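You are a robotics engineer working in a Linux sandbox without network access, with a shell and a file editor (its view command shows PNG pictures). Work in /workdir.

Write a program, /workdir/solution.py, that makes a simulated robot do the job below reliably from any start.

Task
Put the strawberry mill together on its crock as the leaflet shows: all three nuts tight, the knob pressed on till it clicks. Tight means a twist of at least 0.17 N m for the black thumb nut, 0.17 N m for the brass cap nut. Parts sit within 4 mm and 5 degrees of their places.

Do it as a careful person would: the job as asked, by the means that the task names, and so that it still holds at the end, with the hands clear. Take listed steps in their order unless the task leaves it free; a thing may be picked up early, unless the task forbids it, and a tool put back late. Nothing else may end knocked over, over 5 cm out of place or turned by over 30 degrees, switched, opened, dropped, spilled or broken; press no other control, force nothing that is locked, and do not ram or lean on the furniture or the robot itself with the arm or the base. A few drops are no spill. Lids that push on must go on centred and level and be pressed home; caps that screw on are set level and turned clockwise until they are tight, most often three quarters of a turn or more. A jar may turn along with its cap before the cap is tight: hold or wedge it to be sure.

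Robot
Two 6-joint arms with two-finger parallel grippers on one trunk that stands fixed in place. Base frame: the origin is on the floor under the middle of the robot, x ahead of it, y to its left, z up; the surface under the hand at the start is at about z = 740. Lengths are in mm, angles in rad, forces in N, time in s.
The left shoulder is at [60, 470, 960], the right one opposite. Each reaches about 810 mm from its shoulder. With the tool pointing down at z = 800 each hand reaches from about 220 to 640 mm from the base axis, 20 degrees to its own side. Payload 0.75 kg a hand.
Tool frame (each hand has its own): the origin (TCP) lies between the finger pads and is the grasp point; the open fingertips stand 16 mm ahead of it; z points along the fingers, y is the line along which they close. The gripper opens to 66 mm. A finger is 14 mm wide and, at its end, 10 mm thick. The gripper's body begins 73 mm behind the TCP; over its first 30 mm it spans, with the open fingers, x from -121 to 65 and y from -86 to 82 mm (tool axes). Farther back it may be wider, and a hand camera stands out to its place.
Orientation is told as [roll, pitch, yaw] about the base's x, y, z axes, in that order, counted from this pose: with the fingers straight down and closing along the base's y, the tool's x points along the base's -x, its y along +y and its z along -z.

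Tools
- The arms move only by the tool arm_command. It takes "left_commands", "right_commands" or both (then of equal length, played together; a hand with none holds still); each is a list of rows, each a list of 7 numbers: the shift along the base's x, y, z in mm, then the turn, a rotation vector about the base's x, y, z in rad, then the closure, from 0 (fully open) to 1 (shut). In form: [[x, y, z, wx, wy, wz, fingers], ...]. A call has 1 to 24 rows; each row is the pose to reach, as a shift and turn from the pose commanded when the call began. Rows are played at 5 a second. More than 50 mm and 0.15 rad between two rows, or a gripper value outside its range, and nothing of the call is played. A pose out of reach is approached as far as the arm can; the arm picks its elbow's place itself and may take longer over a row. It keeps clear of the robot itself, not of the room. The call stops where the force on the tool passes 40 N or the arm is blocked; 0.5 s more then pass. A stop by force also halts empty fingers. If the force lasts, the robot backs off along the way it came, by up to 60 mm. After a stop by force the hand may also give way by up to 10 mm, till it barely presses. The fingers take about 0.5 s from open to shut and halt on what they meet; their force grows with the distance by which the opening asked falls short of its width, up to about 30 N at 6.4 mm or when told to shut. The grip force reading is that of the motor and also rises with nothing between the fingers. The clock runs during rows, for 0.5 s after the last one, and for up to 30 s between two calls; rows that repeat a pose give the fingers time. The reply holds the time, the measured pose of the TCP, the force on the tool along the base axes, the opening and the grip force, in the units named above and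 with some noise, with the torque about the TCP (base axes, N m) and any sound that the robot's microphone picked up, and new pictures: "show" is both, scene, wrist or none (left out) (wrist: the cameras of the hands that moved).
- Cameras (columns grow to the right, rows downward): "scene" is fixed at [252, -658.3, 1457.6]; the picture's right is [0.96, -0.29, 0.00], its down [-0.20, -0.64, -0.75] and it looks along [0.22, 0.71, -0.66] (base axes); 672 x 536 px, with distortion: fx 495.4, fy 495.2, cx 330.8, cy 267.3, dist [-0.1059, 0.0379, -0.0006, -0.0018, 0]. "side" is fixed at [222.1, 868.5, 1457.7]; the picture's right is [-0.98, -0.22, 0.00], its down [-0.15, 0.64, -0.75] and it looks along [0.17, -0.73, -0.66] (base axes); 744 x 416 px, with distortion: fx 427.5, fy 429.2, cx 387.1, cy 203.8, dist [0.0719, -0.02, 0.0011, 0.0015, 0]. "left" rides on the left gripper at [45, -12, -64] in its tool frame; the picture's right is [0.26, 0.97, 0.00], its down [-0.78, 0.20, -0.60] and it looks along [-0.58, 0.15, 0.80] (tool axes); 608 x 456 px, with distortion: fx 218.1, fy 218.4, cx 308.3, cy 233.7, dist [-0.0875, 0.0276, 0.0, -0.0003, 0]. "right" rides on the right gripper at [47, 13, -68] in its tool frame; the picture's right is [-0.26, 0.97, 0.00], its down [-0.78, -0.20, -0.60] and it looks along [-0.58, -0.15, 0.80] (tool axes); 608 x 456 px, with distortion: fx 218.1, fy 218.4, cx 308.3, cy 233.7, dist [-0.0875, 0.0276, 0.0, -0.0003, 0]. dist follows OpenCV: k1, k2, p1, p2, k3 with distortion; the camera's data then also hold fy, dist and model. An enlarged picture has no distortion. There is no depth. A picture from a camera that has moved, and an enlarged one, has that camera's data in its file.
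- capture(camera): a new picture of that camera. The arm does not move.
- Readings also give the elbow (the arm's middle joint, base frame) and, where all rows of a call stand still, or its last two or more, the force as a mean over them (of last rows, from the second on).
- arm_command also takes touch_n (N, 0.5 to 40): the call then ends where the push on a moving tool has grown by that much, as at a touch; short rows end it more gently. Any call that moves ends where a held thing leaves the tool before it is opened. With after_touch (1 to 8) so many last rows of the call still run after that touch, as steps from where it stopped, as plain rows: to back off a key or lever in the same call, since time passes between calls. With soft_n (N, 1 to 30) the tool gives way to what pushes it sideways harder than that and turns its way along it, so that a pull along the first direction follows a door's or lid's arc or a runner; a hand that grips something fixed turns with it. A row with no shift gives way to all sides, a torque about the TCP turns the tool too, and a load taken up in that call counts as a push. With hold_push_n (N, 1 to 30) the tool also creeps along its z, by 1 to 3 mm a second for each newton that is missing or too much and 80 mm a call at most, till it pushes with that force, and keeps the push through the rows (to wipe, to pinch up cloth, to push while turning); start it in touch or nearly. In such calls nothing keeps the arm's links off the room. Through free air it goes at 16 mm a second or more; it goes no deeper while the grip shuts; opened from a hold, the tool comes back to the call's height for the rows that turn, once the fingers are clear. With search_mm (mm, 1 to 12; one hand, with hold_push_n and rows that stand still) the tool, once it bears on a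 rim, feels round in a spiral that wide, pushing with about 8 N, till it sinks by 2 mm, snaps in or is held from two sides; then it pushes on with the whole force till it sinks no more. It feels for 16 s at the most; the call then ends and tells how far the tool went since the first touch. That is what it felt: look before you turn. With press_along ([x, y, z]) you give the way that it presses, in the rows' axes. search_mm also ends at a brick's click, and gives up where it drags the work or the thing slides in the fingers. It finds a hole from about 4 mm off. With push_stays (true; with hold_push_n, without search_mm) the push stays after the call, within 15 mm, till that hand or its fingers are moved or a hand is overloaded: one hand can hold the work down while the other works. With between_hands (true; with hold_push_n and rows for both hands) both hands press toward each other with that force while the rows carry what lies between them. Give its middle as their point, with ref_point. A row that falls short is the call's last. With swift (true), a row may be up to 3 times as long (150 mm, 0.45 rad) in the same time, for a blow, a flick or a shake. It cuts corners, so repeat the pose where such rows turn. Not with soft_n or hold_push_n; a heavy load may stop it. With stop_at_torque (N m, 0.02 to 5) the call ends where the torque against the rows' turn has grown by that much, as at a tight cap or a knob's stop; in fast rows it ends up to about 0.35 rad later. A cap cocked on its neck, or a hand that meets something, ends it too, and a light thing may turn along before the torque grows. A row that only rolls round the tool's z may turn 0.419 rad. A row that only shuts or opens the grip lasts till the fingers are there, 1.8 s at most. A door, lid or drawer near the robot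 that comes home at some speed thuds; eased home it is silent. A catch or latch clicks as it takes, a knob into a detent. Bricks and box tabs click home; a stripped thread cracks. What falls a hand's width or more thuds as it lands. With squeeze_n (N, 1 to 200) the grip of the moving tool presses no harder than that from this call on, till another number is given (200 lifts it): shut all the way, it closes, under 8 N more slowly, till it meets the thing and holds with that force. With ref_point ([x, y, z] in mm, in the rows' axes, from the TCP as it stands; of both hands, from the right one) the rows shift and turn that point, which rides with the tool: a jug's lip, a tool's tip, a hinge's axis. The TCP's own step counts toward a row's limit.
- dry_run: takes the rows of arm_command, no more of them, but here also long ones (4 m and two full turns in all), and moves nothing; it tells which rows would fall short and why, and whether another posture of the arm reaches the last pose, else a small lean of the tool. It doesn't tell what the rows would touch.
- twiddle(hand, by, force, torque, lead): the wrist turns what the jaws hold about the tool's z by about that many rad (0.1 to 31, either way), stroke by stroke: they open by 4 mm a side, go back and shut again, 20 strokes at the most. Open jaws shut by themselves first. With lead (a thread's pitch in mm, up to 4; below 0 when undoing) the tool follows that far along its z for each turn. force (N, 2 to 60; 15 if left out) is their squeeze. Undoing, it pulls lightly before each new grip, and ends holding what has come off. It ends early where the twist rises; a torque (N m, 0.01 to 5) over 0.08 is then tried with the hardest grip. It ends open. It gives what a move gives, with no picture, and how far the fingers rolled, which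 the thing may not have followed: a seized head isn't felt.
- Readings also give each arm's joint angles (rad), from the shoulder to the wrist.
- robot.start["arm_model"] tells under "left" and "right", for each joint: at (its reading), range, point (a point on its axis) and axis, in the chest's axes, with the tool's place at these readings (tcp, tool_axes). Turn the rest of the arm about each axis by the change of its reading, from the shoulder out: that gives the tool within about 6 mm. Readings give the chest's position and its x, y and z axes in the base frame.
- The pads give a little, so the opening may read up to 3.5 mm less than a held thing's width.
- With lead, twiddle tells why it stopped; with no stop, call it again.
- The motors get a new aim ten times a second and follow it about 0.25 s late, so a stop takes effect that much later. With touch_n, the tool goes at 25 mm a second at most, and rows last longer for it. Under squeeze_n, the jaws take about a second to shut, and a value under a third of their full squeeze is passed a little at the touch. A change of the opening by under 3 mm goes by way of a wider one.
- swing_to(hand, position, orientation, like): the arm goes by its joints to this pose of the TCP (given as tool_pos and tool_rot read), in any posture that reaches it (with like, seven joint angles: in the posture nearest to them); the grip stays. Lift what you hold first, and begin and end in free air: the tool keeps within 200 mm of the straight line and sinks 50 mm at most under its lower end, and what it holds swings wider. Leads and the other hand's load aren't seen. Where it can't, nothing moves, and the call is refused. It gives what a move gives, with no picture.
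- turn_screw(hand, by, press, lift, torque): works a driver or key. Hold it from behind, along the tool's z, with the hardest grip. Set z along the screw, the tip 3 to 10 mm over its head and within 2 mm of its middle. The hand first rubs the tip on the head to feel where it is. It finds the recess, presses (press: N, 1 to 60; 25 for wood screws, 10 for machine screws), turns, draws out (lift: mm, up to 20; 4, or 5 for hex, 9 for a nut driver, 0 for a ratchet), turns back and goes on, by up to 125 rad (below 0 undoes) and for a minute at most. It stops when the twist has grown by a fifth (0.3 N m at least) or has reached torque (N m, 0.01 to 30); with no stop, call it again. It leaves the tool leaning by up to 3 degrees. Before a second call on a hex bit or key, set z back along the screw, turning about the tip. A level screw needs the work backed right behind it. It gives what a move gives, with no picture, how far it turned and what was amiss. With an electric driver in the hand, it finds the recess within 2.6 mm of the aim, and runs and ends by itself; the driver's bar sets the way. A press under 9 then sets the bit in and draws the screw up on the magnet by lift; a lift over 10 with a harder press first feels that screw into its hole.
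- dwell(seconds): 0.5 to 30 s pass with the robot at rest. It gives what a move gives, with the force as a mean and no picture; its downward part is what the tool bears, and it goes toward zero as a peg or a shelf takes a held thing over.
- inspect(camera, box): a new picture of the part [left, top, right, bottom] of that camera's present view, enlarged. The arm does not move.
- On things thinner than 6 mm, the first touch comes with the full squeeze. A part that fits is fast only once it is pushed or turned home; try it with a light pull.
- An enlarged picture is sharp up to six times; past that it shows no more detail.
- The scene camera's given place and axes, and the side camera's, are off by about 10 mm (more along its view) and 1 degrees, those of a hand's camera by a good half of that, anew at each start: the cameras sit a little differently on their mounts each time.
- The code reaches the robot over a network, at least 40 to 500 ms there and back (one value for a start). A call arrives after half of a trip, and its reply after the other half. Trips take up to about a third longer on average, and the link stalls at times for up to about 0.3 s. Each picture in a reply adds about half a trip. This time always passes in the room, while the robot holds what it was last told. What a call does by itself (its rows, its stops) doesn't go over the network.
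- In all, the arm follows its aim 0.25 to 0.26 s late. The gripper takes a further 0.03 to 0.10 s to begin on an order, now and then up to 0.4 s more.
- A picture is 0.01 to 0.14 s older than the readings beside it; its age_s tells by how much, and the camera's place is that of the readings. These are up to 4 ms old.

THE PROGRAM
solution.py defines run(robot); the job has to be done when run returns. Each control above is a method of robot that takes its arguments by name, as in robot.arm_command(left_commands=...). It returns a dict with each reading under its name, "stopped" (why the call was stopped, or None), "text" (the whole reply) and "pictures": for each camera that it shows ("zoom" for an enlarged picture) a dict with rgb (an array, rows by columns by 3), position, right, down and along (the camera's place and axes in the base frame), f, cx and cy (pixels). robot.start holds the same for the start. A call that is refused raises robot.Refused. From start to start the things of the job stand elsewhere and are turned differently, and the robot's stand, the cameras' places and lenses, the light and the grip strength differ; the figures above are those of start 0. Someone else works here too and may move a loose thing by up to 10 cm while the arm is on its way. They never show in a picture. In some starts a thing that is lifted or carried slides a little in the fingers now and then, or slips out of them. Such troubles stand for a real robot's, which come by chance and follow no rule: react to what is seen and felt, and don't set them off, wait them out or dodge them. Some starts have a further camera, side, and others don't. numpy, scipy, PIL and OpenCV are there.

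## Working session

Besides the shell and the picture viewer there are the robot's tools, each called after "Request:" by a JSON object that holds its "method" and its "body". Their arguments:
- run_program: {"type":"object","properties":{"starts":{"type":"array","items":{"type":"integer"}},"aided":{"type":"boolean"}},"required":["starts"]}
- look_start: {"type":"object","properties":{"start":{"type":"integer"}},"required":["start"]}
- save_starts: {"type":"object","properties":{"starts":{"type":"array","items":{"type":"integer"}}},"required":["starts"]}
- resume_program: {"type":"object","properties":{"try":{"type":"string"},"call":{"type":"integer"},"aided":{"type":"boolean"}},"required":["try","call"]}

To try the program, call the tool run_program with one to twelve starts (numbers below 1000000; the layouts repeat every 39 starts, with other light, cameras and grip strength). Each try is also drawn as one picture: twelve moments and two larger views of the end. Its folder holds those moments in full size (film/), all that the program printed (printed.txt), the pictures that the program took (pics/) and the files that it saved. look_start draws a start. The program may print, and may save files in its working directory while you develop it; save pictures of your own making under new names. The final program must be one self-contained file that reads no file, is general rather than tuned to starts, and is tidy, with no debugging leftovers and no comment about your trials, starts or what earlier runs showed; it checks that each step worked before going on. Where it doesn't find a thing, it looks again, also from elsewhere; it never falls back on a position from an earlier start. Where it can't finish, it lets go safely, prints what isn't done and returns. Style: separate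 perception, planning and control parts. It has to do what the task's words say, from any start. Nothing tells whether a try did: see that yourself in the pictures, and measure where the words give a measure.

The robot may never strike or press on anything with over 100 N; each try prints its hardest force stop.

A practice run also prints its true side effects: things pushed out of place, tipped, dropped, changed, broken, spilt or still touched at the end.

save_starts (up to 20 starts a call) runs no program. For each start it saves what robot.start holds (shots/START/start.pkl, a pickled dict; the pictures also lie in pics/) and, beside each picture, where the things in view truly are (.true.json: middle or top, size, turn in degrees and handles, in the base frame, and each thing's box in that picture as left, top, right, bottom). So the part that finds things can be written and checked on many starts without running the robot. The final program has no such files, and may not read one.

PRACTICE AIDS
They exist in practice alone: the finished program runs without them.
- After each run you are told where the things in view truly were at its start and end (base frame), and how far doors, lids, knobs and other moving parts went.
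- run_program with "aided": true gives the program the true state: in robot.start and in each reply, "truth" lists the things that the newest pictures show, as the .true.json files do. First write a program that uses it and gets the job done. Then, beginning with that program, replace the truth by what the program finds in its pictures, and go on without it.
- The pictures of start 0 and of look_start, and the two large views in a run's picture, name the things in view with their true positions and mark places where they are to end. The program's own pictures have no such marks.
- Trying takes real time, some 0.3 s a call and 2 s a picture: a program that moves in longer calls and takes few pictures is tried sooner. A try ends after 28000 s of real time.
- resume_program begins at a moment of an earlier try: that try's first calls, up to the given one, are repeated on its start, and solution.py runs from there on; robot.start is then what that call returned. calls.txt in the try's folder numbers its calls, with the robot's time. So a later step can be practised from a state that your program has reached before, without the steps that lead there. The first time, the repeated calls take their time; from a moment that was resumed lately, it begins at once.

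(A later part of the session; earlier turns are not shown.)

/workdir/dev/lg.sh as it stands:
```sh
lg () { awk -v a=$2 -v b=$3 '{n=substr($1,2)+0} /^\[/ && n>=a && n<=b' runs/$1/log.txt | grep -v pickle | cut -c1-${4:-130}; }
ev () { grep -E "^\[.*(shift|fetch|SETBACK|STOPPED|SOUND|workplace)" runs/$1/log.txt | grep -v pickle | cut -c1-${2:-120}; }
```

Request:
{"method": "run_program", "body": {"starts": [38,37,31], "aided": true}}

```text
start 38: the program ran to its end; ended at 1797 s after 965 calls; force stops 0; side effects: none; picture: runs/056_start38/film.png
truly, at the start (base frame, mm): stoneware crock middle [370.0, 60.0, 795.0], turned 64.0 degrees; mill hopper middle [499.0, 330.0, 775.0], turned -89.0 degrees; sieve disc middle [343.0, 382.0, 754.0], turned 91.0 degrees; mill paddle middle [544.0, -41.0, 773.0], turned -11.0 degrees; red bridge bar middle [455.0, -255.0, 759.0], turned 0.0 degrees; mill crank middle [453.0, -459.0, 748.0], turned 2.0 degrees; black thumb nut middle [357.0, -468.0, 747.0], turned 118.0 degrees; black thumb nut middle [389.0, -345.0, 751.0], turned -154.0 degrees; brass cap nut middle [606.0, -148.0, 748.0], turned 155.0 degrees; red crank knob middle [317.0, -250.0, 761.0], turned 142.0 degrees; yellow hopper tray middle [429.0, 329.0, 749.0], turned -89.0 degrees; yellow crank tray middle [455.0, -305.0, 748.0], turned -90.0 degrees; mill leaflet middle [747.0, 66.0, 873.0], turned -91.0 degrees
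truly, at the end (base frame, mm): stoneware crock middle [346.0, -97.0, 795.0], turned -18.0 degrees; mill hopper middle [348.0, -98.0, 831.0], turned 163.0 degrees; sieve disc middle [348.0, -98.0, 813.0], turned -174.0 degrees; mill paddle middle [347.0, -98.0, 840.0], turned -76.0 degrees; red bridge bar middle [348.0, -98.0, 852.0], turned -17.0 degrees; mill crank middle [320.0, -89.0, 869.0], turned 162.0 degrees; black thumb nut middle [266.0, -72.0, 862.0], turned -52.0 degrees; black thumb nut middle [430.0, -123.0, 862.0], turned 25.0 degrees; brass cap nut middle [346.0, -98.0, 874.0], turned -28.0 degrees; red crank knob middle [293.0, -80.0, 881.0], turned -28.0 degrees; yellow hopper tray middle [429.0, 329.0, 749.0], turned -89.0 degrees; yellow crank tray middle [454.0, -305.0, 748.0], turned -90.0 degrees
A setback on the way to the hopper: the hopper does not sit right.
The nut is tight: it bore a twist of 0.34 N m.
The second nut is tight: it bore a twist of 0.36 N m.
The cap is tight: it bore a twist of 0.24 N m.
The knob has clicked home.
undone [] 1797.3

start 37: the program ran to its end; ended at 1742 s after 1041 calls; force stops 0; side effects: none; picture: runs/056_start37/film.png
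truly, at the start (base frame, mm): stoneware crock middle [439.0, 27.0, 795.0], turned -172.0 degrees; mill hopper middle [561.0, 442.0, 775.0], turned 65.0 degrees; sieve disc middle [456.0, 196.0, 750.0], turned 163.0 degrees; mill paddle middle [401.0, 358.0, 777.0], turned -88.0 degrees; red bridge bar middle [505.0, -205.0, 759.0], turned 0.0 degrees; mill crank middle [465.0, -325.0, 757.0], turned 29.0 degrees; black thumb nut middle [493.0, -112.0, 747.0], turned -180.0 degrees; black thumb nut middle [357.0, -423.0, 747.0], turned 34.0 degrees; brass cap nut middle [509.0, -414.0, 748.0], turned -109.0 degrees; red crank knob middle [625.0, 5.0, 757.0], turned 47.0 degrees; yellow crank tray middle [505.0, -255.0, 748.0], turned -90.0 degrees
truly, at the end (base frame, mm): stoneware crock middle [378.0, 178.0, 795.0], turned -176.0 degrees; mill hopper middle [380.0, 178.0, 831.0], turned 3.0 degrees; sieve disc middle [380.0, 179.0, 813.0], turned 165.0 degrees; mill paddle middle [379.0, 179.0, 840.0], turned -54.0 degrees; red bridge bar middle [379.0, 178.0, 852.0], turned 4.0 degrees; mill crank middle [351.0, 177.0, 869.0], turned -176.0 degrees; black thumb nut middle [466.0, 184.0, 862.0], turned 2.0 degrees; black thumb nut middle [294.0, 173.0, 862.0], turned -135.0 degrees; brass cap nut middle [378.0, 179.0, 874.0], turned 135.0 degrees; red crank knob middle [322.0, 174.0, 881.0], turned 59.0 degrees; yellow hopper tray middle [484.0, 417.0, 749.0], turned -88.0 degrees; yellow crank tray middle [505.0, -255.0, 748.0], turned -90.0 degrees
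The nut is tight: it bore a twist of 0.27 N m.
The second nut is tight: it bore a twist of 0.28 N m.
The cap is tight: it bore a twist of 0.25 N m.
The knob has clicked home.
undone [] 1741.9

start 31: the program ran to its end; ended at 1690 s after 1035 calls; force stops 0; side effects: none; picture: runs/056_start31/film.png
truly, at the start (base frame, mm): stoneware crock middle [446.0, 7.0, 795.0], turned 94.0 degrees; mill hopper middle [578.0, 423.0, 775.0], turned -89.0 degrees; sieve disc middle [399.0, 480.0, 754.0], turned 152.0 degrees; mill paddle middle [472.0, 206.0, 773.0], turned -118.0 degrees; red bridge bar middle [505.0, -205.0, 759.0], turned 0.0 degrees; mill crank middle [496.0, -154.0, 763.0], turned -7.0 degrees; black thumb nut middle [347.0, -400.0, 747.0], turned 61.0 degrees; black thumb nut middle [413.0, -318.0, 751.0], turned 140.0 degrees; brass cap nut middle [587.0, -308.0, 752.0], turned 23.0 degrees; red crank knob middle [587.0, -12.0, 757.0], turned -22.0 degrees; yellow crank tray middle [505.0, -255.0, 748.0], turned -90.0 degrees
truly, at the end (base frame, mm): stoneware crock middle [377.0, 202.0, 795.0], turned 113.0 degrees; mill hopper middle [376.0, 202.0, 831.0], turned -67.0 degrees; sieve disc middle [377.0, 203.0, 813.0], turned 83.0 degrees; mill paddle middle [377.0, 203.0, 840.0], turned -133.0 degrees; red bridge bar middle [377.0, 203.0, 852.0], turned 113.0 degrees; mill crank middle [368.0, 230.0, 869.0], turned 108.0 degrees; black thumb nut middle [410.0, 122.0, 862.0], turned 179.0 degrees; black thumb nut middle [343.0, 281.0, 862.0], turned -3.0 degrees; brass cap nut middle [377.0, 204.0, 874.0], turned -110.0 degrees; red crank knob middle [359.0, 258.0, 881.0], turned -77.0 degrees; yellow hopper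 tray middle [508.0, 422.0, 749.0], turned -89.0 degrees; yellow crank tray middle [504.0, -255.0, 748.0], turned -90.0 degrees
The nut is tight: it bore a twist of 0.35 N m.
The second nut is tight: it bore a twist of 0.29 N m.
The cap is tight: it bore a twist of 0.24 N m.
The knob has clicked home.
undone [] 1690.4
```

```bash
cd /workdir; source dev/lg.sh; for r in 056_start38 056_start37 056_start31; do echo $r; ev $r | grep -v workplace; grep -E "turn over|bar turn|seated hopper" runs/$r/log.txt | cut -c1-220; done
```

```text
056_start38
[103] fetch hopper left 0.29 12.0 27.8 27.8
[157] SETBACK hopper the hopper does not sit right 
[160] fetch hopper right 0.07 0.0 27.8 27.8
[192] fetch sieve left 0.94 24.0 33 33
[238] fetch paddle right 0.73 24.0 34 34
[294] fetch bar right 0.17 0.0 48 48
[338] fetch nut right 0.1 0.0 47 47
[472] fetch second nut right 0.2 0.0 47 47
[591] STOPPED arm_command stopped in row 4 (right hand): the torque grew by the amount asked; the commanded pose is now 
[637] fetch crank right 0.14 0.0 42.2 42.2
[674] shift cap right 0.85 [ 350. -370.  744.]
[694] fetch cap right 0.15 0.0 45 45
[895] fetch knob right 0.37 0.0 44 44
[935] SOUND heard: snap
[155] seated hopper 0.45 0.6 [ 1.48 -4.64  3.27] 3.2 -1.74 [('hopper', [347.0, -99.0, 835.0], 161.0, 3, [798.0, 872.0])]
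[157] seated hopper 0.45 0.58 [ 1.48 -4.32  3.08] 2.75 -1.98 [('hopper', [347.0, -99.0, 835.0], 161.0, 3, [798.0, 872.0])]
[192] seated hopper 0.56 0.7 [-0.63 -0.57 -0.03] 0.42 0.21 [('hopper', [346.0, -97.0, 831.0], 164.0, 0, [800.0, 863.0])]
[337] bar turn 0.61 0.01
[605] turn over right 1.35 19.36 8 32.0 [ 390.   -370.    749.47]
056_start37
[75] shift sieve left 0.15 [360. 590. 740.]
[121] fetch hopper left 0.08 0.0 27.8 27.8
[154] fetch sieve left 0.16 0.0 33 33
[186] fetch paddle left 0.08 0.0 34 34
[235] shift bar right 0.58 [350. -30. 740.]
[264] fetch bar left 0.33 12.0 48 48
[317] shift nut right 0.2 [340.  20. 740.]
[344] fetch nut left 0.09 0.0 47 47
[460] STOPPED arm_command stopped in row 8 (left hand): the torque grew by the amount asked; the commanded pose is now t
[470] shift second nut right 0.33 [340.  20. 740.]
[492] fetch second nut left 0.09 0.0 47 47
[633] STOPPED arm_command stopped in row 8 (left hand): the torque grew by the amount asked; the commanded pose is now t
[649] shift crank right 0.12 [350. -40. 740.]
[671] fetch crank left 0.31 12.0 42.2 42.2
[720] shift cap right 0.2 [340.  20. 740.]
[743] fetch cap left 0.09 0.0 45 45
[942] shift knob left 4.79 [350. 580. 740.]
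[964] fetch knob left 0.15 0.0 44 44
[1008] SOUND heard: snap
[154] seated hopper 0.47 0.55 [ 0.55 -1.2  -0.29] 0.68 -0.4 [('hopper', [382.0, 178.0, 831.0], 7.0, 0, [800.0, 863.0])]
[316] bar turn 0.52 0.32
056_start31
[75] shift paddle left 0.08 [360. 590. 740.]
[125] fetch hopper left 0.11 0.0 27.8 27.8
[163] fetch sieve left 0.1 0.0 33 33
[216] fetch paddle left 0.09 0.0 34 34
[257] shift bar right 0.5 [420. -30. 740.]
[281] fetch bar left 0.64 12.0 48 48
[327] shift nut right 0.45 [350.  30. 740.]
[348] fetch nut left 0.09 0.0 47 47
[479] STOPPED arm_command stopped in row 8 (left hand): the torque grew by the amount asked; the commanded pose is now t
[489] shift second nut right 0.35 [350.  30. 740.]
[511] fetch second nut left 0.08 0.0 47 47
[652] shift crank right 2.92 [350. -10. 740.]
[674] fetch crank left 0.12 0.0 42.2 42.2
[711] shift cap right 2.58 [350.  30. 740.]
[734] fetch cap left 0.08 0.0 45 45
[937] shift knob right 2.41 [350.  30. 740.]
[958] fetch knob left 0.09 0.0 44 44
[1005] SOUND heard: snap
[163] seated hopper 0.51 0.59 [ 0.49  0.82 -0.37] 0.34 -0.08 [('hopper', [381.0, 201.0, 831.0], -65.0, 0, [800.0, 863.0])]
[326] bar turn 0.59 -0.24
```

View /workdir/runs/056_start38/film.png

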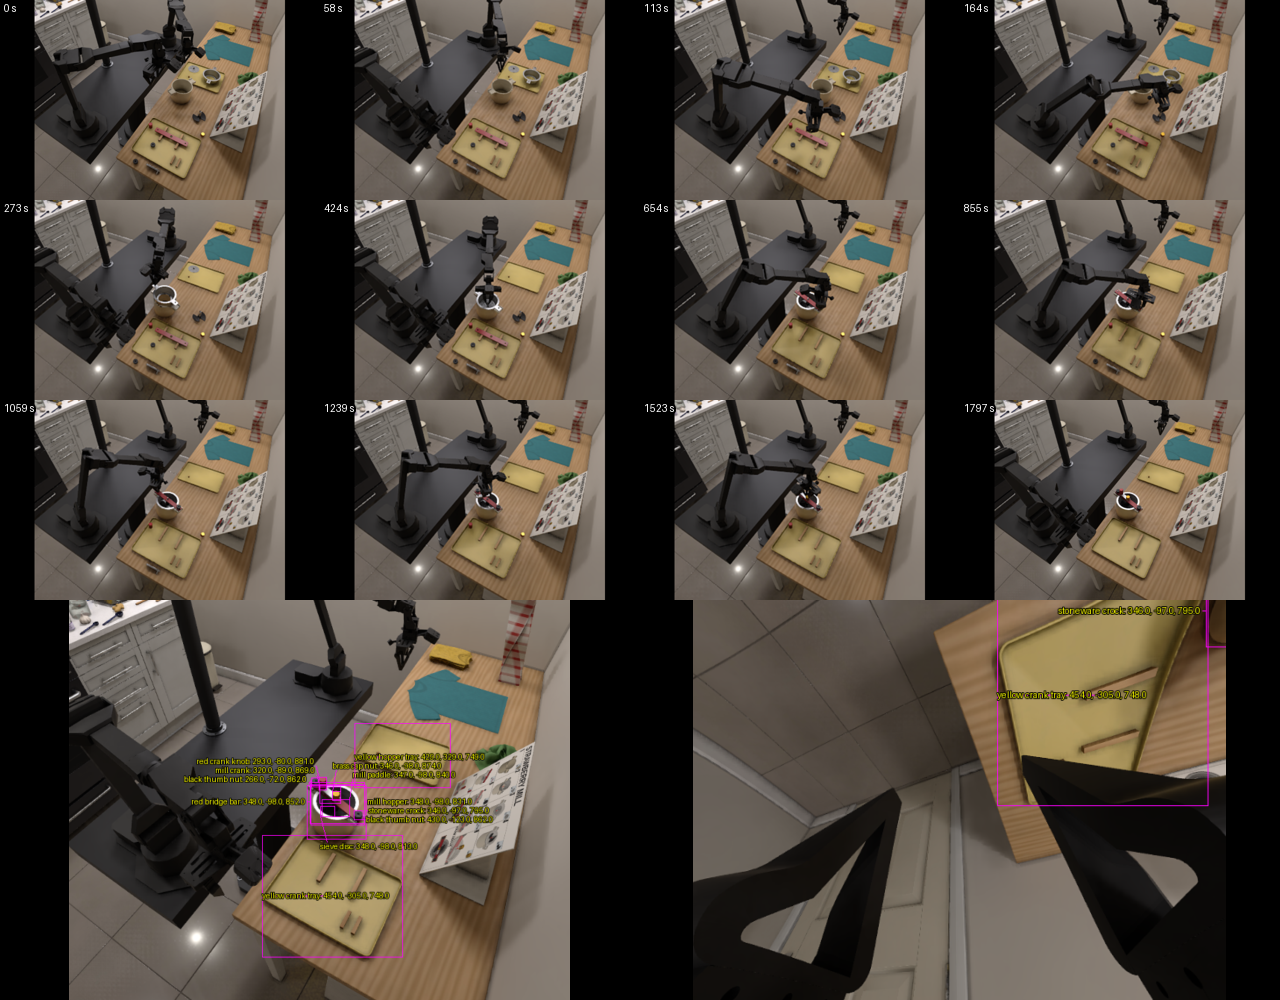

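```bash
cd /workdir && dev/build.sh && awk 'length>120' solution.py; cp solution.py /tmp/solution_057.py; cat src/85_fastening.py; python -m pyflakes solution.py 2>&1 | head; grep -n -i -E "log\(|truth|snapshot|start [0-9]|trial|open\(" solution.py
```

```text
3248 solution.py


# =============================================================================
# Making parts fast
# =============================================================================

TIGHT = 0.26            # the twist that is aimed at, in N m
LEAST_TWIST = 0.19      # what will do where the fingers slip before that
NUT_OPENING = 39.0
NUT_WIDTH = 17.0        # the least opening that the fingers read on a nut or the knob


class Fastener(Fitter):
    """Screws the nuts down and presses the knob on."""

    def over(self, arm, name, height):
        """The upright tool pose with the fingertips this high over a part's foot."""
        upright = turn_between(arm.tool[:3, 2], -UP) @ arm.tool[:3, :3]
        return pose(self.world.frame(name)[:3, 3] + (height + TIP) * UP, upright)

    def above_seat(self, name):
        return self.world.frame(name)[2, 3] - self.seats(name)[0][2, 3]

    def reach_for(self, name):
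        """Bring an open hand over a nut or the knob that is already on its pin; give the arm."""
        place = self.world.frame(name)[:3, 3]
        arm = self.planner.nearest(place)
        self.park(self.other(arm))
        arm.set_gap(NUT_OPENING)
        self.travel(arm, pose(place + 75 * UP, pointing(bearing(place - arm.shoulder), 0)))
        self.look_at_mill(arm, Doubt(14, 5, 1 * DEG, 6 * DEG))
        arm.settle(self.over(arm, name, 20 + 16 * (name == 'knob')), within=1.5, height=2)
        return arm

    def take(self, arm, name, roll):
        """Roll the open hand to an angle and shut it on a nut or the knob that is on its pin."""
        arm.roll_to(roll, **FAST)
        for doubt in (Doubt(6, 3, 1 * DEG), Doubt(18, 6, 1 * DEG)):
            fit = self.sight(arm, [self.world.things[name]], doubt)
            if fit.score > GOOD_FIT - 0.1:
                break
        else:
            self.mill.remove(name)
            self.lose(name)
        self.world.put(name, levelled(name, fit.move @ self.world.frame(name)))
        log('nut at', (self.world.frame(name)[:3, 3] - self.seats(name)[0][:3, 3]).round(1), [t[1:] for t in truths([name.split()[-1]]) if t[4][1] > 800])  #dev
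        arm.settle(self.over(arm, name, 12 if name == 'knob' else 6), within=1, height=1.5)
        arm.set_gap(0)
        if arm.gap < NUT_WIDTH:
            raise Setback(f'the fingers missed the {name}')
        arm.follow([arm.joints], force=-3 * UP, free=False, step=8)

    def let_go(self, arm, name):
        arm.ease()
        arm.set_gap(NUT_OPENING)
        arm.glide(self.over(arm, name, 8))

    def wring(self, arm, end):
        """Turn a nut that binds on by small steps, up to a roll angle; give the twist if it proves tight."""
        twists = []
        while arm.roll > end and (len(twists) < 3 or twists[-1] > 0.1):
            arm.roll_by(-0.03)
            twists.append(arm.twist)
            log('nudge', arm.roll, arm.twist, arm.reading('ft_torque')[2])  #dev
            if len(twists) > 1 and min(twists[-2:]) > TIGHT:
                return min(twists[-2:])
            if len(twists) == 10:
                return np.median(twists[-6:]) if np.median(twists[-6:]) > LEAST_TWIST else None
        return None

    def stroke(self, arm, end, pace):
        """Turn a nut clockwise, as far as a roll angle; give the twist if it got tight.

        Slow strokes go in short legs, so that a tight nut cannot take the crock far round with it.
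        """
        legs = 1 if pace is FAST else int((arm.roll - end) / 0.6) + 1
        for aim in np.linspace(arm.roll, end, legs + 1)[1:]:
            ran_free = arm.roll_to(aim, stop_at_torque=BINDING, **pace)
            log('stroke', pace is FAST, ran_free, arm.roll, arm.twist, arm.reading('ft_torque')[2])  #dev
            if arm.gap < NUT_WIDTH:
                break
            twist = (not ran_free or arm.twist > BINDING) and self.wring(arm, end - 0.15)
            if twist:
                return twist
        return None

    def screw_down(self, arm, name, low=-ROLL_LIMIT, high=ROLL_LIMIT):
        """Turn a nut stroke by stroke till it is tight.  The hand starts and ends open round it."""
        for _ in range(int(70 / (high - low))):
            self.take(arm, name, high)
            twist = self.stroke(arm, low, FAST if name != 'cap' and self.above_seat(name) > 2.8 else SLOW)
            self.let_go(arm, name)
            if twist and self.above_seat(name) > 4:
                raise Setback(f'the {name} binds high on its thread')
            if twist:
                print(f'The {name} is tight: it bore a twist of {twist:.2f} N m.')
                return
        raise Setback(f'the {name} does not get tight')

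    def look_at_crank(self, arm):
        """See which way the crank points; give how far it has turned since it was last seen."""
        world = self.world
        shaft = world.frame('cap')[:3, 3]
        crank = Body(SHAPES['crank'], standing(*shaft[:2], self.seats('crank')[0][2, 3], yaw_of(world.frame('crank'))))
        for roll in (ROLL_LIMIT, 0.5, -1.8):
            arm.roll_to(roll, **FAST)
            fit = self.sight(arm, [crank], Doubt(3, 2, 3 * DEG, np.pi, crank.frame[:3, 3]), [world.things['cap']])
            if fit.score > POOR_FIT:
                turned = wrap(yaw_of(fit.move @ crank.frame) - yaw_of(world.frame('crank')))
                for name in ('paddle', 'crank'):
                    world.put(name, world.frame(name) @ standing(0, 0, 0, turned))
                log('crank', fit.score, yaw_of(world.frame('crank')) / DEG, truths(['crank', 'cap']))  #dev
                return turned
        raise Setback('the crank is not to be seen')

    def point_crank(self, arm, yaw, follows):
        """Turn the cap clockwise till the crank, which goes along once the cap is down, points a certain way."""
        lost = 0.0
        for count in range(16):
            turned = abs(self.look_at_crank(arm))
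            lost = lost + 8 * DEG if count and follows and turned < 3 * DEG else 0.0
            follows = follows or turned > 25 * DEG
            need = (yaw_of(self.world.frame('crank')) - yaw) % (2 * np.pi)
            if follows and abs(wrap(need)) < 7 * DEG:
                return
            self.take(arm, 'cap', ROLL_LIMIT)
            end = max(arm.roll - need - lost, -ROLL_LIMIT) if follows else -ROLL_LIMIT
            arm.roll_to(end, stop_at_torque=BINDING, **FAST if not follows and self.above_seat('cap') > 2 else {})
            self.let_go(arm, 'cap')
        raise Setback('the crank does not turn along with its cap')

    def hold_crank(self, arm):
        """Take the crank's end from the side."""
        crank, other = self.world.things['crank'], self.other(arm)
        joints = arm.calibration.joints_for(shifted(crank.frame @ CRANK_HOLD.tool @ pose((0, 0, -100)), 40 * UP))
        if joints is None:
            raise Setback('the other hand cannot reach the crank')
        arm.set_gap(50)
        arm.swing(arm.joints * (1, 1, 1, 0, 0, 1) - (0, 0, 0, 0, 0.4, 0))
        arm.follow([joints])
        for back, up, doubt in ((60, 22, Doubt(6, 3, 1.5 * DEG, 3 * DEG)), (25, 6, Doubt(3, 2, 1 * DEG, 2 * DEG))):
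            arm.settle(shifted(crank.frame @ CRANK_HOLD.tool @ pose((0, 0, -back)), up * UP), within=2, height=2)
            fit = self.sight(arm, [crank], doubt, self.in_view(arm, 'crank') + fingers_at(other.tool, other.gap))
            if fit.score > POOR_FIT:
                crank = crank.moved(fit.move)
        arm.settle(crank.frame @ CRANK_HOLD.tool, within=2, height=1.5)
        arm.set_gap(0)
        log('holding', arm.gap)  #dev
        if abs(arm.gap - CRANK_HOLD.width) > 4:
            raise Setback('the other hand missed the crank')

    def tighten_cap(self, arm):
        """Screw the cap down while the other hand holds the crank; then turn the crank over the bar."""
        holder = self.other(arm)
        yaw = self.planner.crank_turn(holder, self.world.frame('crank'))
        self.point_crank(arm, yaw, False)
        facing = wrap(arm.roll + yaw - bearing(arm.tool[:3, 0]))
        middle = np.clip(facing, -ROLL_LIMIT, ROLL_LIMIT)
        arm.roll_to(middle, **FAST)
        self.hold_crank(holder)
        self.screw_down(arm, 'cap', max(facing - 1.75, -ROLL_LIMIT), min(facing + 1.75, ROLL_LIMIT))
        arm.roll_to(middle, **FAST)
        self.withdraw(holder)
        bar = self.world.frame('bar')
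        self.point_crank(arm, yaw_of(bar) + np.pi * (bar[:3, 0] @ (arm.shoulder - bar[:3, 3]) < 0), True)

    def press_knob(self, arm):
        """Push the knob, which is in the fingers, down its pin till it clicks."""
        over_pin = arm.tool
        for force in (6, 10, 14, 18, 22, 26, 30):
            if self.link.clicked:
                break
            arm.glide(pose((*over_pin[:2, 3], arm.tool[2, 3]), over_pin[:3, :3]), force=-force * UP, free=False, step=8)
            log('push', force, arm.tool[2, 3] - over_pin[2, 3], arm.reading('contact_force').round(), truths(['knob', 'crank']))  #dev
        self.world.move(['knob'], pose(arm.tool[:3, 3] - over_pin[:3, 3]))
        if not self.link.clicked:
            raise Setback('the knob did not click')
        print('The knob has clicked home.')

    def fasten(self, arm, name):
        """Make a nut or the knob fast.  The hand is over it or, just after putting it on, shut on it."""
        if name == 'knob':
            if arm.closure < 1:
                self.take(arm, name, arm.roll)
            self.press_knob(arm)
        else:
            if arm.closure == 1:
                self.let_go(arm, name)
            if name == 'cap':
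                self.tighten_cap(arm)
            else:
                self.screw_down(arm, name)
        self.withdraw(arm)
        if name != 'knob' and self.view_from(arm, self.world.things['bar'].middle, 130, 5):
            self.look_at_mill(arm, Doubt(14, 5, 1 * DEG, 8 * DEG))

    def way_to_middle(self, arm):
        """The shift along the bar that would take the hopper to the middle of the crock, as seen from above."""
        arm.set_gap(FULL_GAP)
        self.view_from(arm, self.world.things['bar'].middle, 130, 5)
        self.look_at_mill(arm, Doubt(14, 5, 1 * DEG, 8 * DEG))
        hopper = self.world.frame('hopper')
        crock = Body(SHAPES['crock'], hopper @ inverse(pose(SEATS['hopper'].offset)))
        fit = self.sight(arm, [crock], Doubt(5, 0.5, 0.2 * DEG, 2 * DEG), self.in_view(arm, 'crock'))
        if fit.score < POOR_FIT:
            raise Setback('the crock is not to be seen under the hopper')
        self.world.put('crock', fit.move @ crock.frame)
        log('off middle', (carry(fit.move, crock.middle) - crock.middle) @ hopper[:3, :3], truths(['crock', 'hopper', 'cap']))  #dev
        return hopper[:3, 0] * (hopper[:3, 0] @ (carry(fit.move, crock.middle) - crock.middle))

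    def centre_hopper(self):
        """Screwing pushes the hopper to an end of its play in the crock, and the shaft leans towards the crank.

        Where the two add up, slide the hopper back by the bar.
        """
        arm = self.planner.nearest(self.world.frame('bar')[:3, 3])
        for _ in range(3):
            way = self.way_to_middle(arm)
            hold = way @ self.world.frame('crank')[:3, 0] < -0.9 and self.planner.bar_hold()
            if not hold:
                return
            arm = hold[1].arm
            self.close_in('bar', *hold)
            self.shove(arm, way, 0.8)
            self.withdraw(arm)
python3.13: No module named pyflakes
574:            r, g, b = cv2.split(np.log(cv2.GaussianBlur(self.rgb.astype(np.float32), (0, 0), blur) + 30))
697:        """For a trial move: each sample's miss in pixels, its support and its spread in pixels."""
810:def trial_moves(picture, bodies, blockers, centre, doubt, size, grain):
828:def search(picture, trials, centre, reach, grain, keep):
829:    """Slide each trial's edges across the picture; give the moves that match best."""
834:    for move, edges in trials:
868:    trials = trial_moves(picture, bodies, blockers, centre, doubt, size, grain)
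869:    for move in search(picture, trials, centre, doubt.shift, grain, 8 if doubt.tilt > 10 * DEG else 4):
911:    r, g, b = cv2.split(np.log(cv2.GaussianBlur(picture.rgb.astype(np.float32), (0, 0), 0.8) + 8))
2479:            trial = self.sight(arm, [Body(upright.shape, guess)], doubt, self.in_view(arm), fit.picture)
2480:            trial.frame = trial.move @ guess
2481:            best = trial if trial.score > max(best.score, fit.score + 0.05) else best
```

```bash
cd /workdir && cat src/25_map.py; sed -n 215,362p src/20_fit.py
```

```text
TABLE = 740.0
FARTHEST = 830.0    # how far ahead a hand can take a thing from the table
# How a part shows from above: its colour, the inner and outer radius of a ring, the height of its upper side,
# and how much of the ring it fills.
LOOKS = dict(crock=('cream', 0, 69, 90, 0.6), hopper=('grey', 45, 68, 45, 0.8), bar=('red', 0, 100, 20, 0.16),
             sieve=('steel', 0, 44, 6, 0.9), paddle=('black', 0, 42, 14, 0.6), crank=('steel', 0, 24, 14, 0.45),
             knob=('red', 0, 12, 24, 0.9), cap=('brass', 0, 12, 12, 0.8), nut=('black', 0, 13, 12, 0.7))


def inside(edges, points):
    """How far some points lie within a convex outline, given by its line equations."""
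    return np.min(-points[..., :2] @ edges[:, :2].T - edges[:, 2], axis=-1)


def ramp(value, low, high):
    return np.clip((value - low) / (high - low), 0, 1).astype(np.float32)


def opened(mask, size):
    """A mask without what is narrower than so many cells."""
    return cv2.morphologyEx(mask.astype(np.uint8), cv2.MORPH_OPEN, np.ones((size, size), np.uint8))


def colour_shares(picture):
    """For each colour that matters, how far each pixel has it.

    Wood and trays, the warmest large surfaces, are the measure: their warmth is 1, that of grey about 0.
    """
    r, g, b = cv2.split(np.log(cv2.GaussianBlur(picture.rgb.astype(np.float32), (0, 0), 0.8) + 8))
    warmth, redness, yellowness, light = r - b, r - g, 2 * g - r - b, (r + g + b) / 3
    top = (redness < 0.4) & picture.free
    top &= np.abs(warmth - np.percentile(warmth[top], 88) + 0.05) < 0.17
    warmth, light = 1 + (warmth - np.median(warmth[top])) / 0.48, light - np.median(light[top])
    redness += 0.18 - np.percentile(redness[top], 85)
    yellowness -= np.percentile(yellowness[top], 15)
    grey = ramp(warmth, 0.65, 0.3) * ramp(redness, -0.2, -0.1) * ramp(redness, 0.4, 0.2)
    warm = ramp(warmth, 0.6, 0.8) * ramp(redness, 0.5, 0.35)
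    dark = ramp(light, -0.2, -0.7)
    return dict(grey=grey, steel=grey * (1 - 0.7 * dark), black=grey * (0.3 + 0.7 * dark), red=ramp(redness, 0.35, 0.7),
                cream=ramp(warmth, 0.85, 0.65) * ramp(warmth, 0.05, 0.3) * ramp(light, -0.9, -0.5),
                brass=ramp(g - b - np.median((g - b)[top]), 0.33, 0.68), yellow=warm * ramp(yellowness, 0.07, 0.15),
                top=warm, lit=warm * ramp(light, -0.8, -0.4))


def finger_mask(pictures):
    """The pixels that are dark in all of a hand's pictures: its own open fingers."""
    lightest = np.max([cv2.cvtColor(p.rgb, cv2.COLOR_RGB2GRAY) for p in pictures], axis=0)
    return (lightest < 0.45 * np.median(lightest[:len(lightest) // 3])).astype(np.uint8)


def silhouette(picture, body):
    """The pixels that a body covers, taken as convex."""
    mask = np.zeros(picture.rgb.shape[:2], np.uint8)
    points = carry(body.frame, body.shape.cloud(max(4.0, 5 * body.shape.spacing)))
    points = points[unit(points - picture.eye) @ picture.frame[:3, 2] > 0.4]
    if len(points) > 3:
        cv2.fillConvexPoly(mask, cv2.convexHull(picture.project(points).round().astype(np.int32)), 1)
    return cv2.dilate(mask, np.ones((7, 7), np.uint8)) > 0


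class TopView:
    """The table as seen from straight above, pieced together from pictures of the hands' cameras."""
    CELL = 2.5
    GRID = np.stack(np.meshgrid(np.arange(150, 950, CELL), np.arange(-700, 750, CELL), indexing='ij'), -1)

    def __init__(self, pictures):
        self.pictures = pictures

    def share(self, colour, height, known=()):
        """How much of a colour each cell shows at some height over the table, and whether it is seen at all."""
        points = np.dstack([self.GRID, np.full(self.GRID.shape[:2], TABLE + height)])
        total, weights = np.zeros((2, *self.GRID.shape[:2]), np.float32)
        for picture in self.pictures:
            free = picture.free & ~np.any([silhouette(picture, body) for body in known], axis=0)
            pixels = picture.project(points)
            weight = picture.shows(pixels) * picture.sample(free.astype(np.float32), pixels)
            weight *= np.maximum(-unit(points - picture.eye)[..., 2], 0) ** 10
            total += weight * picture.sample(colour_shares(picture)[colour], pixels)
            weights += weight
        return total / (weights + 1e-9), weights > 0.002

    def patches(self, colour, height, least_area):
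        """The corners of each large patch of a colour, the largest first."""
        share, seen = self.share(colour, height)
        mask = opened((share > 0.5) & seen, 3)
        outlines = [self.GRID[o[:, 0, 1], o[:, 0, 0]].astype(np.float32)
                    for o in cv2.findContours(mask, cv2.RETR_EXTERNAL, cv2.CHAIN_APPROX_NONE)[0]]
        return sorted((o for o in outlines if cv2.contourArea(o) > least_area), key=cv2.contourArea, reverse=True)

    def best_match(self, signs, probes, places, yaws):
        """The pose at which some probes (x, y, weight) agree best with a map of values from -1 to 1."""
        best = []
        for yaw in yaws:
            cells = (places[:, None] + probes[:, :2] @ about_z(yaw)[:2, :2].T - self.GRID[0, 0]) / self.CELL
            scores = ndimage.map_coordinates(signs, cells.transpose(2, 0, 1), order=1) @ probes[:, 2]
            best.append((scores.max(), standing(*places[scores.argmax()], TABLE, yaw)))
        return max(best, key=lambda found: found[0])[1]

    def table(self):
        """The edges of the table top, as line equations.  Those within the hands' reach are fitted."""
        share, seen = self.share('lit', 0)
        probes = np.array([(x, y, np.sign(x)) for x in (-20, -6, 6, 20) for y in range(-500, 501, 20)], float)
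        wood = np.where(seen, 2 * share - 1, 0)
        near = self.best_match(wood, probes, self.GRID[10:160, 280], spaced(12 * DEG, 0.3 * DEG))
        right = self.best_match(wood, probes[np.abs(probes[:, 1]) < 230], self.GRID[150, 10:150],
                                yaw_of(near) + np.pi / 2 + spaced(1.5 * DEG, 0.3 * DEG))
        outline = ConvexHull(np.vstack(self.patches('lit', 0, 2e4))).equations
        return np.vstack([outline] + [(*-edge[:2, 0], edge[:2, 0] @ edge[:2, 3]) for edge in (near, right)])

    def clutter(self, known):
        """Points of the things on the table that are not among the known bodies."""
        share, seen = self.share('top', 0, known)
        strange = opened((share < 0.25) & seen, 6)
        return self.GRID[::2, ::2][strange[::2, ::2] > 0]

    def trays(self):
        """The poses of the trays, told by their yellow edges on the wood."""
        share, seen = self.share('yellow', 9)
        yellow, found = np.where(seen, 2 * share - 1, 0), {}
        edge = np.vstack([np.linspace(a, (-a[1], a[0]), 24) for a in rectangle(-1, 1, -1, 1)])
        probes = np.vstack([np.c_[edge * (TRAY_HALF + out), np.full(len(edge), np.sign(-out))]
                            for out in (-8, -3, 3, 8)])
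        for outline in self.patches('yellow', 9, 2e4)[::-1]:
            corners = cv2.boxPoints(cv2.minAreaRect(outline))
            side = max(corners[1] - corners[0], corners[2] - corners[1], key=norm)
            places = corners.mean(0) + list(itertools.product(spaced(16, 1), repeat=2))
            tray = self.best_match(yellow, probes, places, wrap(bearing(side), np.pi) + spaced(4 * DEG, 0.4 * DEG))
            found['left tray' if tray[1, 3] > 0 else 'right tray'] = tray
        return found

    def leaflet(self, known):
        """The pose of the leaflet's board, told by its pale foot on the wood."""
        share, seen = self.share('top', 3, known)
        wood = np.where(seen, 2 * share - 1, 0)
        probes = np.array([(x, y, np.sign(-x)) for x in (-20, -6, 6, 20) for y in range(-200, 201, 20)]
                          + [(x, y, 2) for x in (6, 20) for y in (-235, -220, 220, 235)], float)
        return self.best_match(wood, probes, self.GRID[150:300:2, 160:400:4].reshape(-1, 2), spaced(20 * DEG, 2 * DEG))

    def candidates(self, name, known, table, lift=0.0):
        """Places that look like a part, the likeliest first; known bodies are left out of the pictures."""
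        colour, inner, radius, height, fill = LOOKS[name.split()[-1]]
        top, seen = self.share('top', height + lift, known)
        widest = (1.5 * radius + 15) / self.CELL
        far_from_top = ndimage.distance_transform_edt(np.pad((top < 0.7) & seen, 60, constant_values=True)) > widest
        on_table = ndimage.distance_transform_edt(~far_from_top)[60:-60, 60:-60] > widest
        on_table &= (inside(table, self.GRID) > 0) & (self.GRID[..., 0] < FARTHEST)
        share, seen = self.share(colour, height + lift, known)
        seen = (seen & on_table).astype(np.float32)
        span = np.arange(-int(radius / 2 + 6), int(radius / 2 + 6) + 1) * self.CELL
        away = np.hypot(*np.meshgrid(span, span))
        means = []
        ring, surroundings = (away >= inner) & (away < radius), (away > radius + 4) & (away < 1.25 * radius + 13)
        for kernel, least in ((ring, 0.8), (surroundings, 0.3)):
            kernel = kernel.astype(np.float32) / kernel.sum()
            means.append(cv2.filter2D(share * seen, -1, kernel) / np.maximum(cv2.filter2D(seen, -1, kernel), least))
        response = (means[0] - 0.8 * means[1]) / fill * on_table
        highest = ndimage.maximum_filter(response, int(max(radius, 20) / self.CELL) * 2 + 1)
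        peaks = (response == highest) & (response > 0.14)
        print('candidates', name, np.sort(response[peaks])[::-1][:3], self.GRID[peaks][np.argsort(-response[peaks])][:3].tolist(), file=LOG)  #dev
        return [np.r_[place, TABLE] for place in self.GRID[peaks][np.argsort(-response[peaks])]]
            information, push = prior.copy(), -prior @ (total + step)
            for e in evidence:
                miss, support, pixels = e.pull(step, spread)
                weight = e.weights * support / (support + 0.15) / pixels ** 2 * min(1.0, 80 / e.count)
                information += e.jacobian.T @ (e.jacobian * weight[:, None])
                push += e.jacobian.T @ (weight * miss)
            step += np.linalg.solve(information, push)
        total = np.r_[total[:3] + step[:3], turn_of(turn(step[3:]) @ turn(total[3:]))]
        count = sum(e.count for e in evidence)
        score = (sum(e.weights @ e.pull(step, 1.5 * finest)[1] for e in evidence)
                 / sum(e.weights.sum() for e in evidence))
    return Fit(move_about(centre, total), float(score), count, information - prior, centre + total[:3])


def loosely(shift, tilt, yaw=None, axis=UP):
    """Information matrix for a move of about this shift, tilt of the axis and turn about it."""
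    along = np.outer(axis, axis)
    information = np.zeros((6, 6))
    information[:3, :3] = np.diag(np.ones(3) / np.square(shift))
    information[3:, 3:] = (np.eye(3) - along) / tilt ** 2 + along / (yaw or tilt) ** 2
    return information


class EdgeMaps:
    """How well each pixel of a shrunk picture suits an edge of a given cue and direction."""

    def __init__(self, picture, shrink, span):
        tones = picture.tones(0.8)
        if shrink > 1:
            tones = cv2.resize(tones, None, fx=1 / shrink, fy=1 / shrink, interpolation=cv2.INTER_AREA)
        self.gx, self.gy = (cv2.Sobel(tones, cv2.CV_32F, *order) / 4 for order in ((1, 0), (0, 1)))
        xx, yy, xy = (self.gx * self.gx).sum(2), (self.gy * self.gy).sum(2), (self.gx * self.gy).sum(2)
        energy = np.hypot(xx - yy, 2 * xy)
        self.angle = 0.5 * np.arctan2(2 * xy, xx - yy)
        self.clearness = energy / (energy + (2.2 * EDGE_HALF) ** 2)
        self.span, self.made = span, {}

    def windows(self, cue, direction):
        """Indexed by row and column, the square of the map around that pixel."""
        key = (abs(cue), (direction + 8 * (cue < 0)) % (16 if cue else 8))
        if key not in self.made:
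            angle = key[1] * np.pi / 8
            match = self.clearness * np.exp(-0.5 * (wrap(self.angle - angle, np.pi) / (14 * DEG)) ** 2)
            match = match * agreement(self.gx * np.cos(angle) + self.gy * np.sin(angle), CUES[key[0]])
            wide = cv2.dilate(match.astype(np.float32), np.ones((3, 3), np.uint8))
            wide = cv2.GaussianBlur(wide, (0, 0), 1.0) - cv2.blur(wide, (21, 21)) * 0.5
            self.made[key] = np.lib.stride_tricks.sliding_window_view(
                np.pad(wide, (self.span, self.span + 2)), (2 * self.span + 1,) * 2)
        return self.made[key]


def spaced(limit, step, period=None):
    """Values from -limit to limit, or right round if that covers the period."""
    if period and 2 * limit >= period:
        count = int(np.ceil(period / step))
        return wrap(np.arange(count) * period / count, period)
    count = int(limit / step + 0.6)
    return np.arange(-count, count + 1) * step


class Doubt:
    """How far a thing may be from where it is expected: across and along the view, tilted and turned.

    It turns about its own z, or about the vertical if it is overturned.
    """

    def __init__(self, shift, depth=3.0, tilt=0.4 * DEG, yaw=3 * DEG, pivot=None, overturned=False):
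        self.shift, self.depth, self.tilt, self.yaw, self.pivot = shift, depth, tilt, yaw, pivot
        self.overturned = overturned

    def axes(self, body):
        return np.eye(3) if self.overturned else body.frame[:3, :3]

    def period(self, body):
        return 2 * np.pi if self.overturned else body.shape.period


def trial_moves(picture, bodies, blockers, centre, doubt, size, grain):
    """The turns and depths worth trying, each with the edges that would then be seen."""
    axes, period, sight = doubt.axes(bodies[0]), doubt.period(bodies[0]), centre - picture.eye
    step = 2.5 * grain / size
    tilts = [(a, b, 0) for a, b in itertools.product(spaced(doubt.tilt, 2 * step), repeat=2)
             if np.hypot(a, b) < doubt.tilt + step]
    shown, edges = None, None
    for yaw in spaced(doubt.yaw, step, period) if period else [0]:
        if shown is None or abs(yaw - shown) > 12 * DEG:
            shown, move = yaw, move_about(centre, np.r_[0, 0, 0, axes[:, 2] * yaw])
            edges = visible_edges(picture, [b.moved(move) for b in bodies], blockers, 140)
        for tilt, depth in itertools.product(tilts, spaced(doubt.depth, step * norm(sight))):
            lean = move_about(centre, np.r_[unit(sight) * depth, axes @ tilt])
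            rest = lean @ move_about(centre, np.r_[0, 0, 0, axes[:, 2] * (yaw - shown)])
            if len(edges) >= 12:
                yield rest @ move, np.c_[carry(rest, edges[:, :3]), edges[:, 3:6] @ rest[:3, :3].T, edges[:, 6:]]


def search(picture, trials, centre, reach, grain, keep):
    """Slide each trial's edges across the picture; give the moves that match best."""
    shrink = max(1, int(grain * picture.pixels_per_mm(centre)))
    span = int(np.ceil(reach * picture.pixels_per_mm(centre) / shrink))
    maps = EdgeMaps(picture, shrink, span)
    middle, found = picture.project(centre), []
    for move, edges in trials:
        pixels, normals = pixel_normals(picture, edges)
        directions = np.round(np.arctan2(normals[:, 1], normals[:, 0]) / (np.pi / 8)).astype(int)
        scores = np.zeros((2 * span + 1,) * 2, np.float32)
        for k in np.flatnonzero(picture.shows(pixels)):
            column, row = ((pixels[k] + 0.5) / shrink).astype(int)
            scores += np.float32(edges[k, 6]) * maps.windows(int(edges[k, 7]), directions[k])[row, column]
        scores /= edges[:, 6].sum()
        peaks = np.argwhere(scores == cv2.dilate(scores, np.ones((5, 5), np.uint8)))
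        found += [(scores[v, u], u, v, move) for v, u in peaks[np.argsort(-scores[tuple(peaks.T)])[:2]]]
    moves = []
    for _, u, v, move in sorted(found, key=lambda f: -f[0])[:keep]:
        ray = picture.rays(middle + shrink * np.array([u - span, v - span]))[0]
        moves.append(turned_about(move, picture.eye, turn_between(centre - picture.eye, ray)))
    return moves


def locate(picture, bodies, blockers, doubt):
    """Find some bodies, as one rigid whole, near where they are expected."""
    points = np.vstack([carry(b.frame, b.shape.edges[:, :3]) for b in bodies])
    shown = points[picture.shows(picture.project(points))]
    axis = doubt.axes(bodies[0])[:, 2]
    centre = bodies[0].middle if doubt.pivot is None else doubt.pivot
    if doubt.yaw < 10 * DEG and bodies[0].shape.period and len(shown):
        centre = shown.mean(0)
    best = Fit(np.eye(4), 0.0, 0, np.zeros((6, 6)), centre)
    if len(shown) < 12 or not picture.shows(picture.project(centre), -picture.width):
        return best
    size = np.sqrt(np.mean(np.sum((shown - centre) ** 2, 1))) * 1.2
    pixel = 1 / picture.pixels_per_mm(centre)
    grain = max(np.clip(size / 45, 0.4, 1.6), pixel, doubt.shift / 40, size * doubt.tilt / 14)
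    prior = loosely(doubt.shift, doubt.tilt / 2, doubt.yaw / 2, axis)
    sight = unit(centre - picture.eye)
    prior[:3, :3] += np.outer(sight, sight) * ((2 / doubt.depth) ** 2 - doubt.shift ** -2.0)
    trials = trial_moves(picture, bodies, blockers, centre, doubt, size, grain)
    for move in search(picture, trials, centre, doubt.shift, grain, 8 if doubt.tilt > 10 * DEG else 4):
        start = np.r_[carry(move, centre) - centre, turn_of(move)]
        if doubt.yaw > 10 * DEG or doubt.tilt > 10 * DEG:
            lead = move_about(centre, np.r_[0, 0, 0, start[3:] if doubt.tilt > 10 * DEG else axis * (start[3:] @ axis)])
            start = difference(lead, move, centre)
        else:
            lead = np.eye(4)
        fit = refine([(picture, blockers)], [b.moved(lead) for b in bodies], centre, prior,
                     2.5 * grain, max(0.12, 0.4 * pixel), start=start)
        fit.move = fit.move @ lead
        best = max(best, fit, key=lambda f: f.score)
    return best
```

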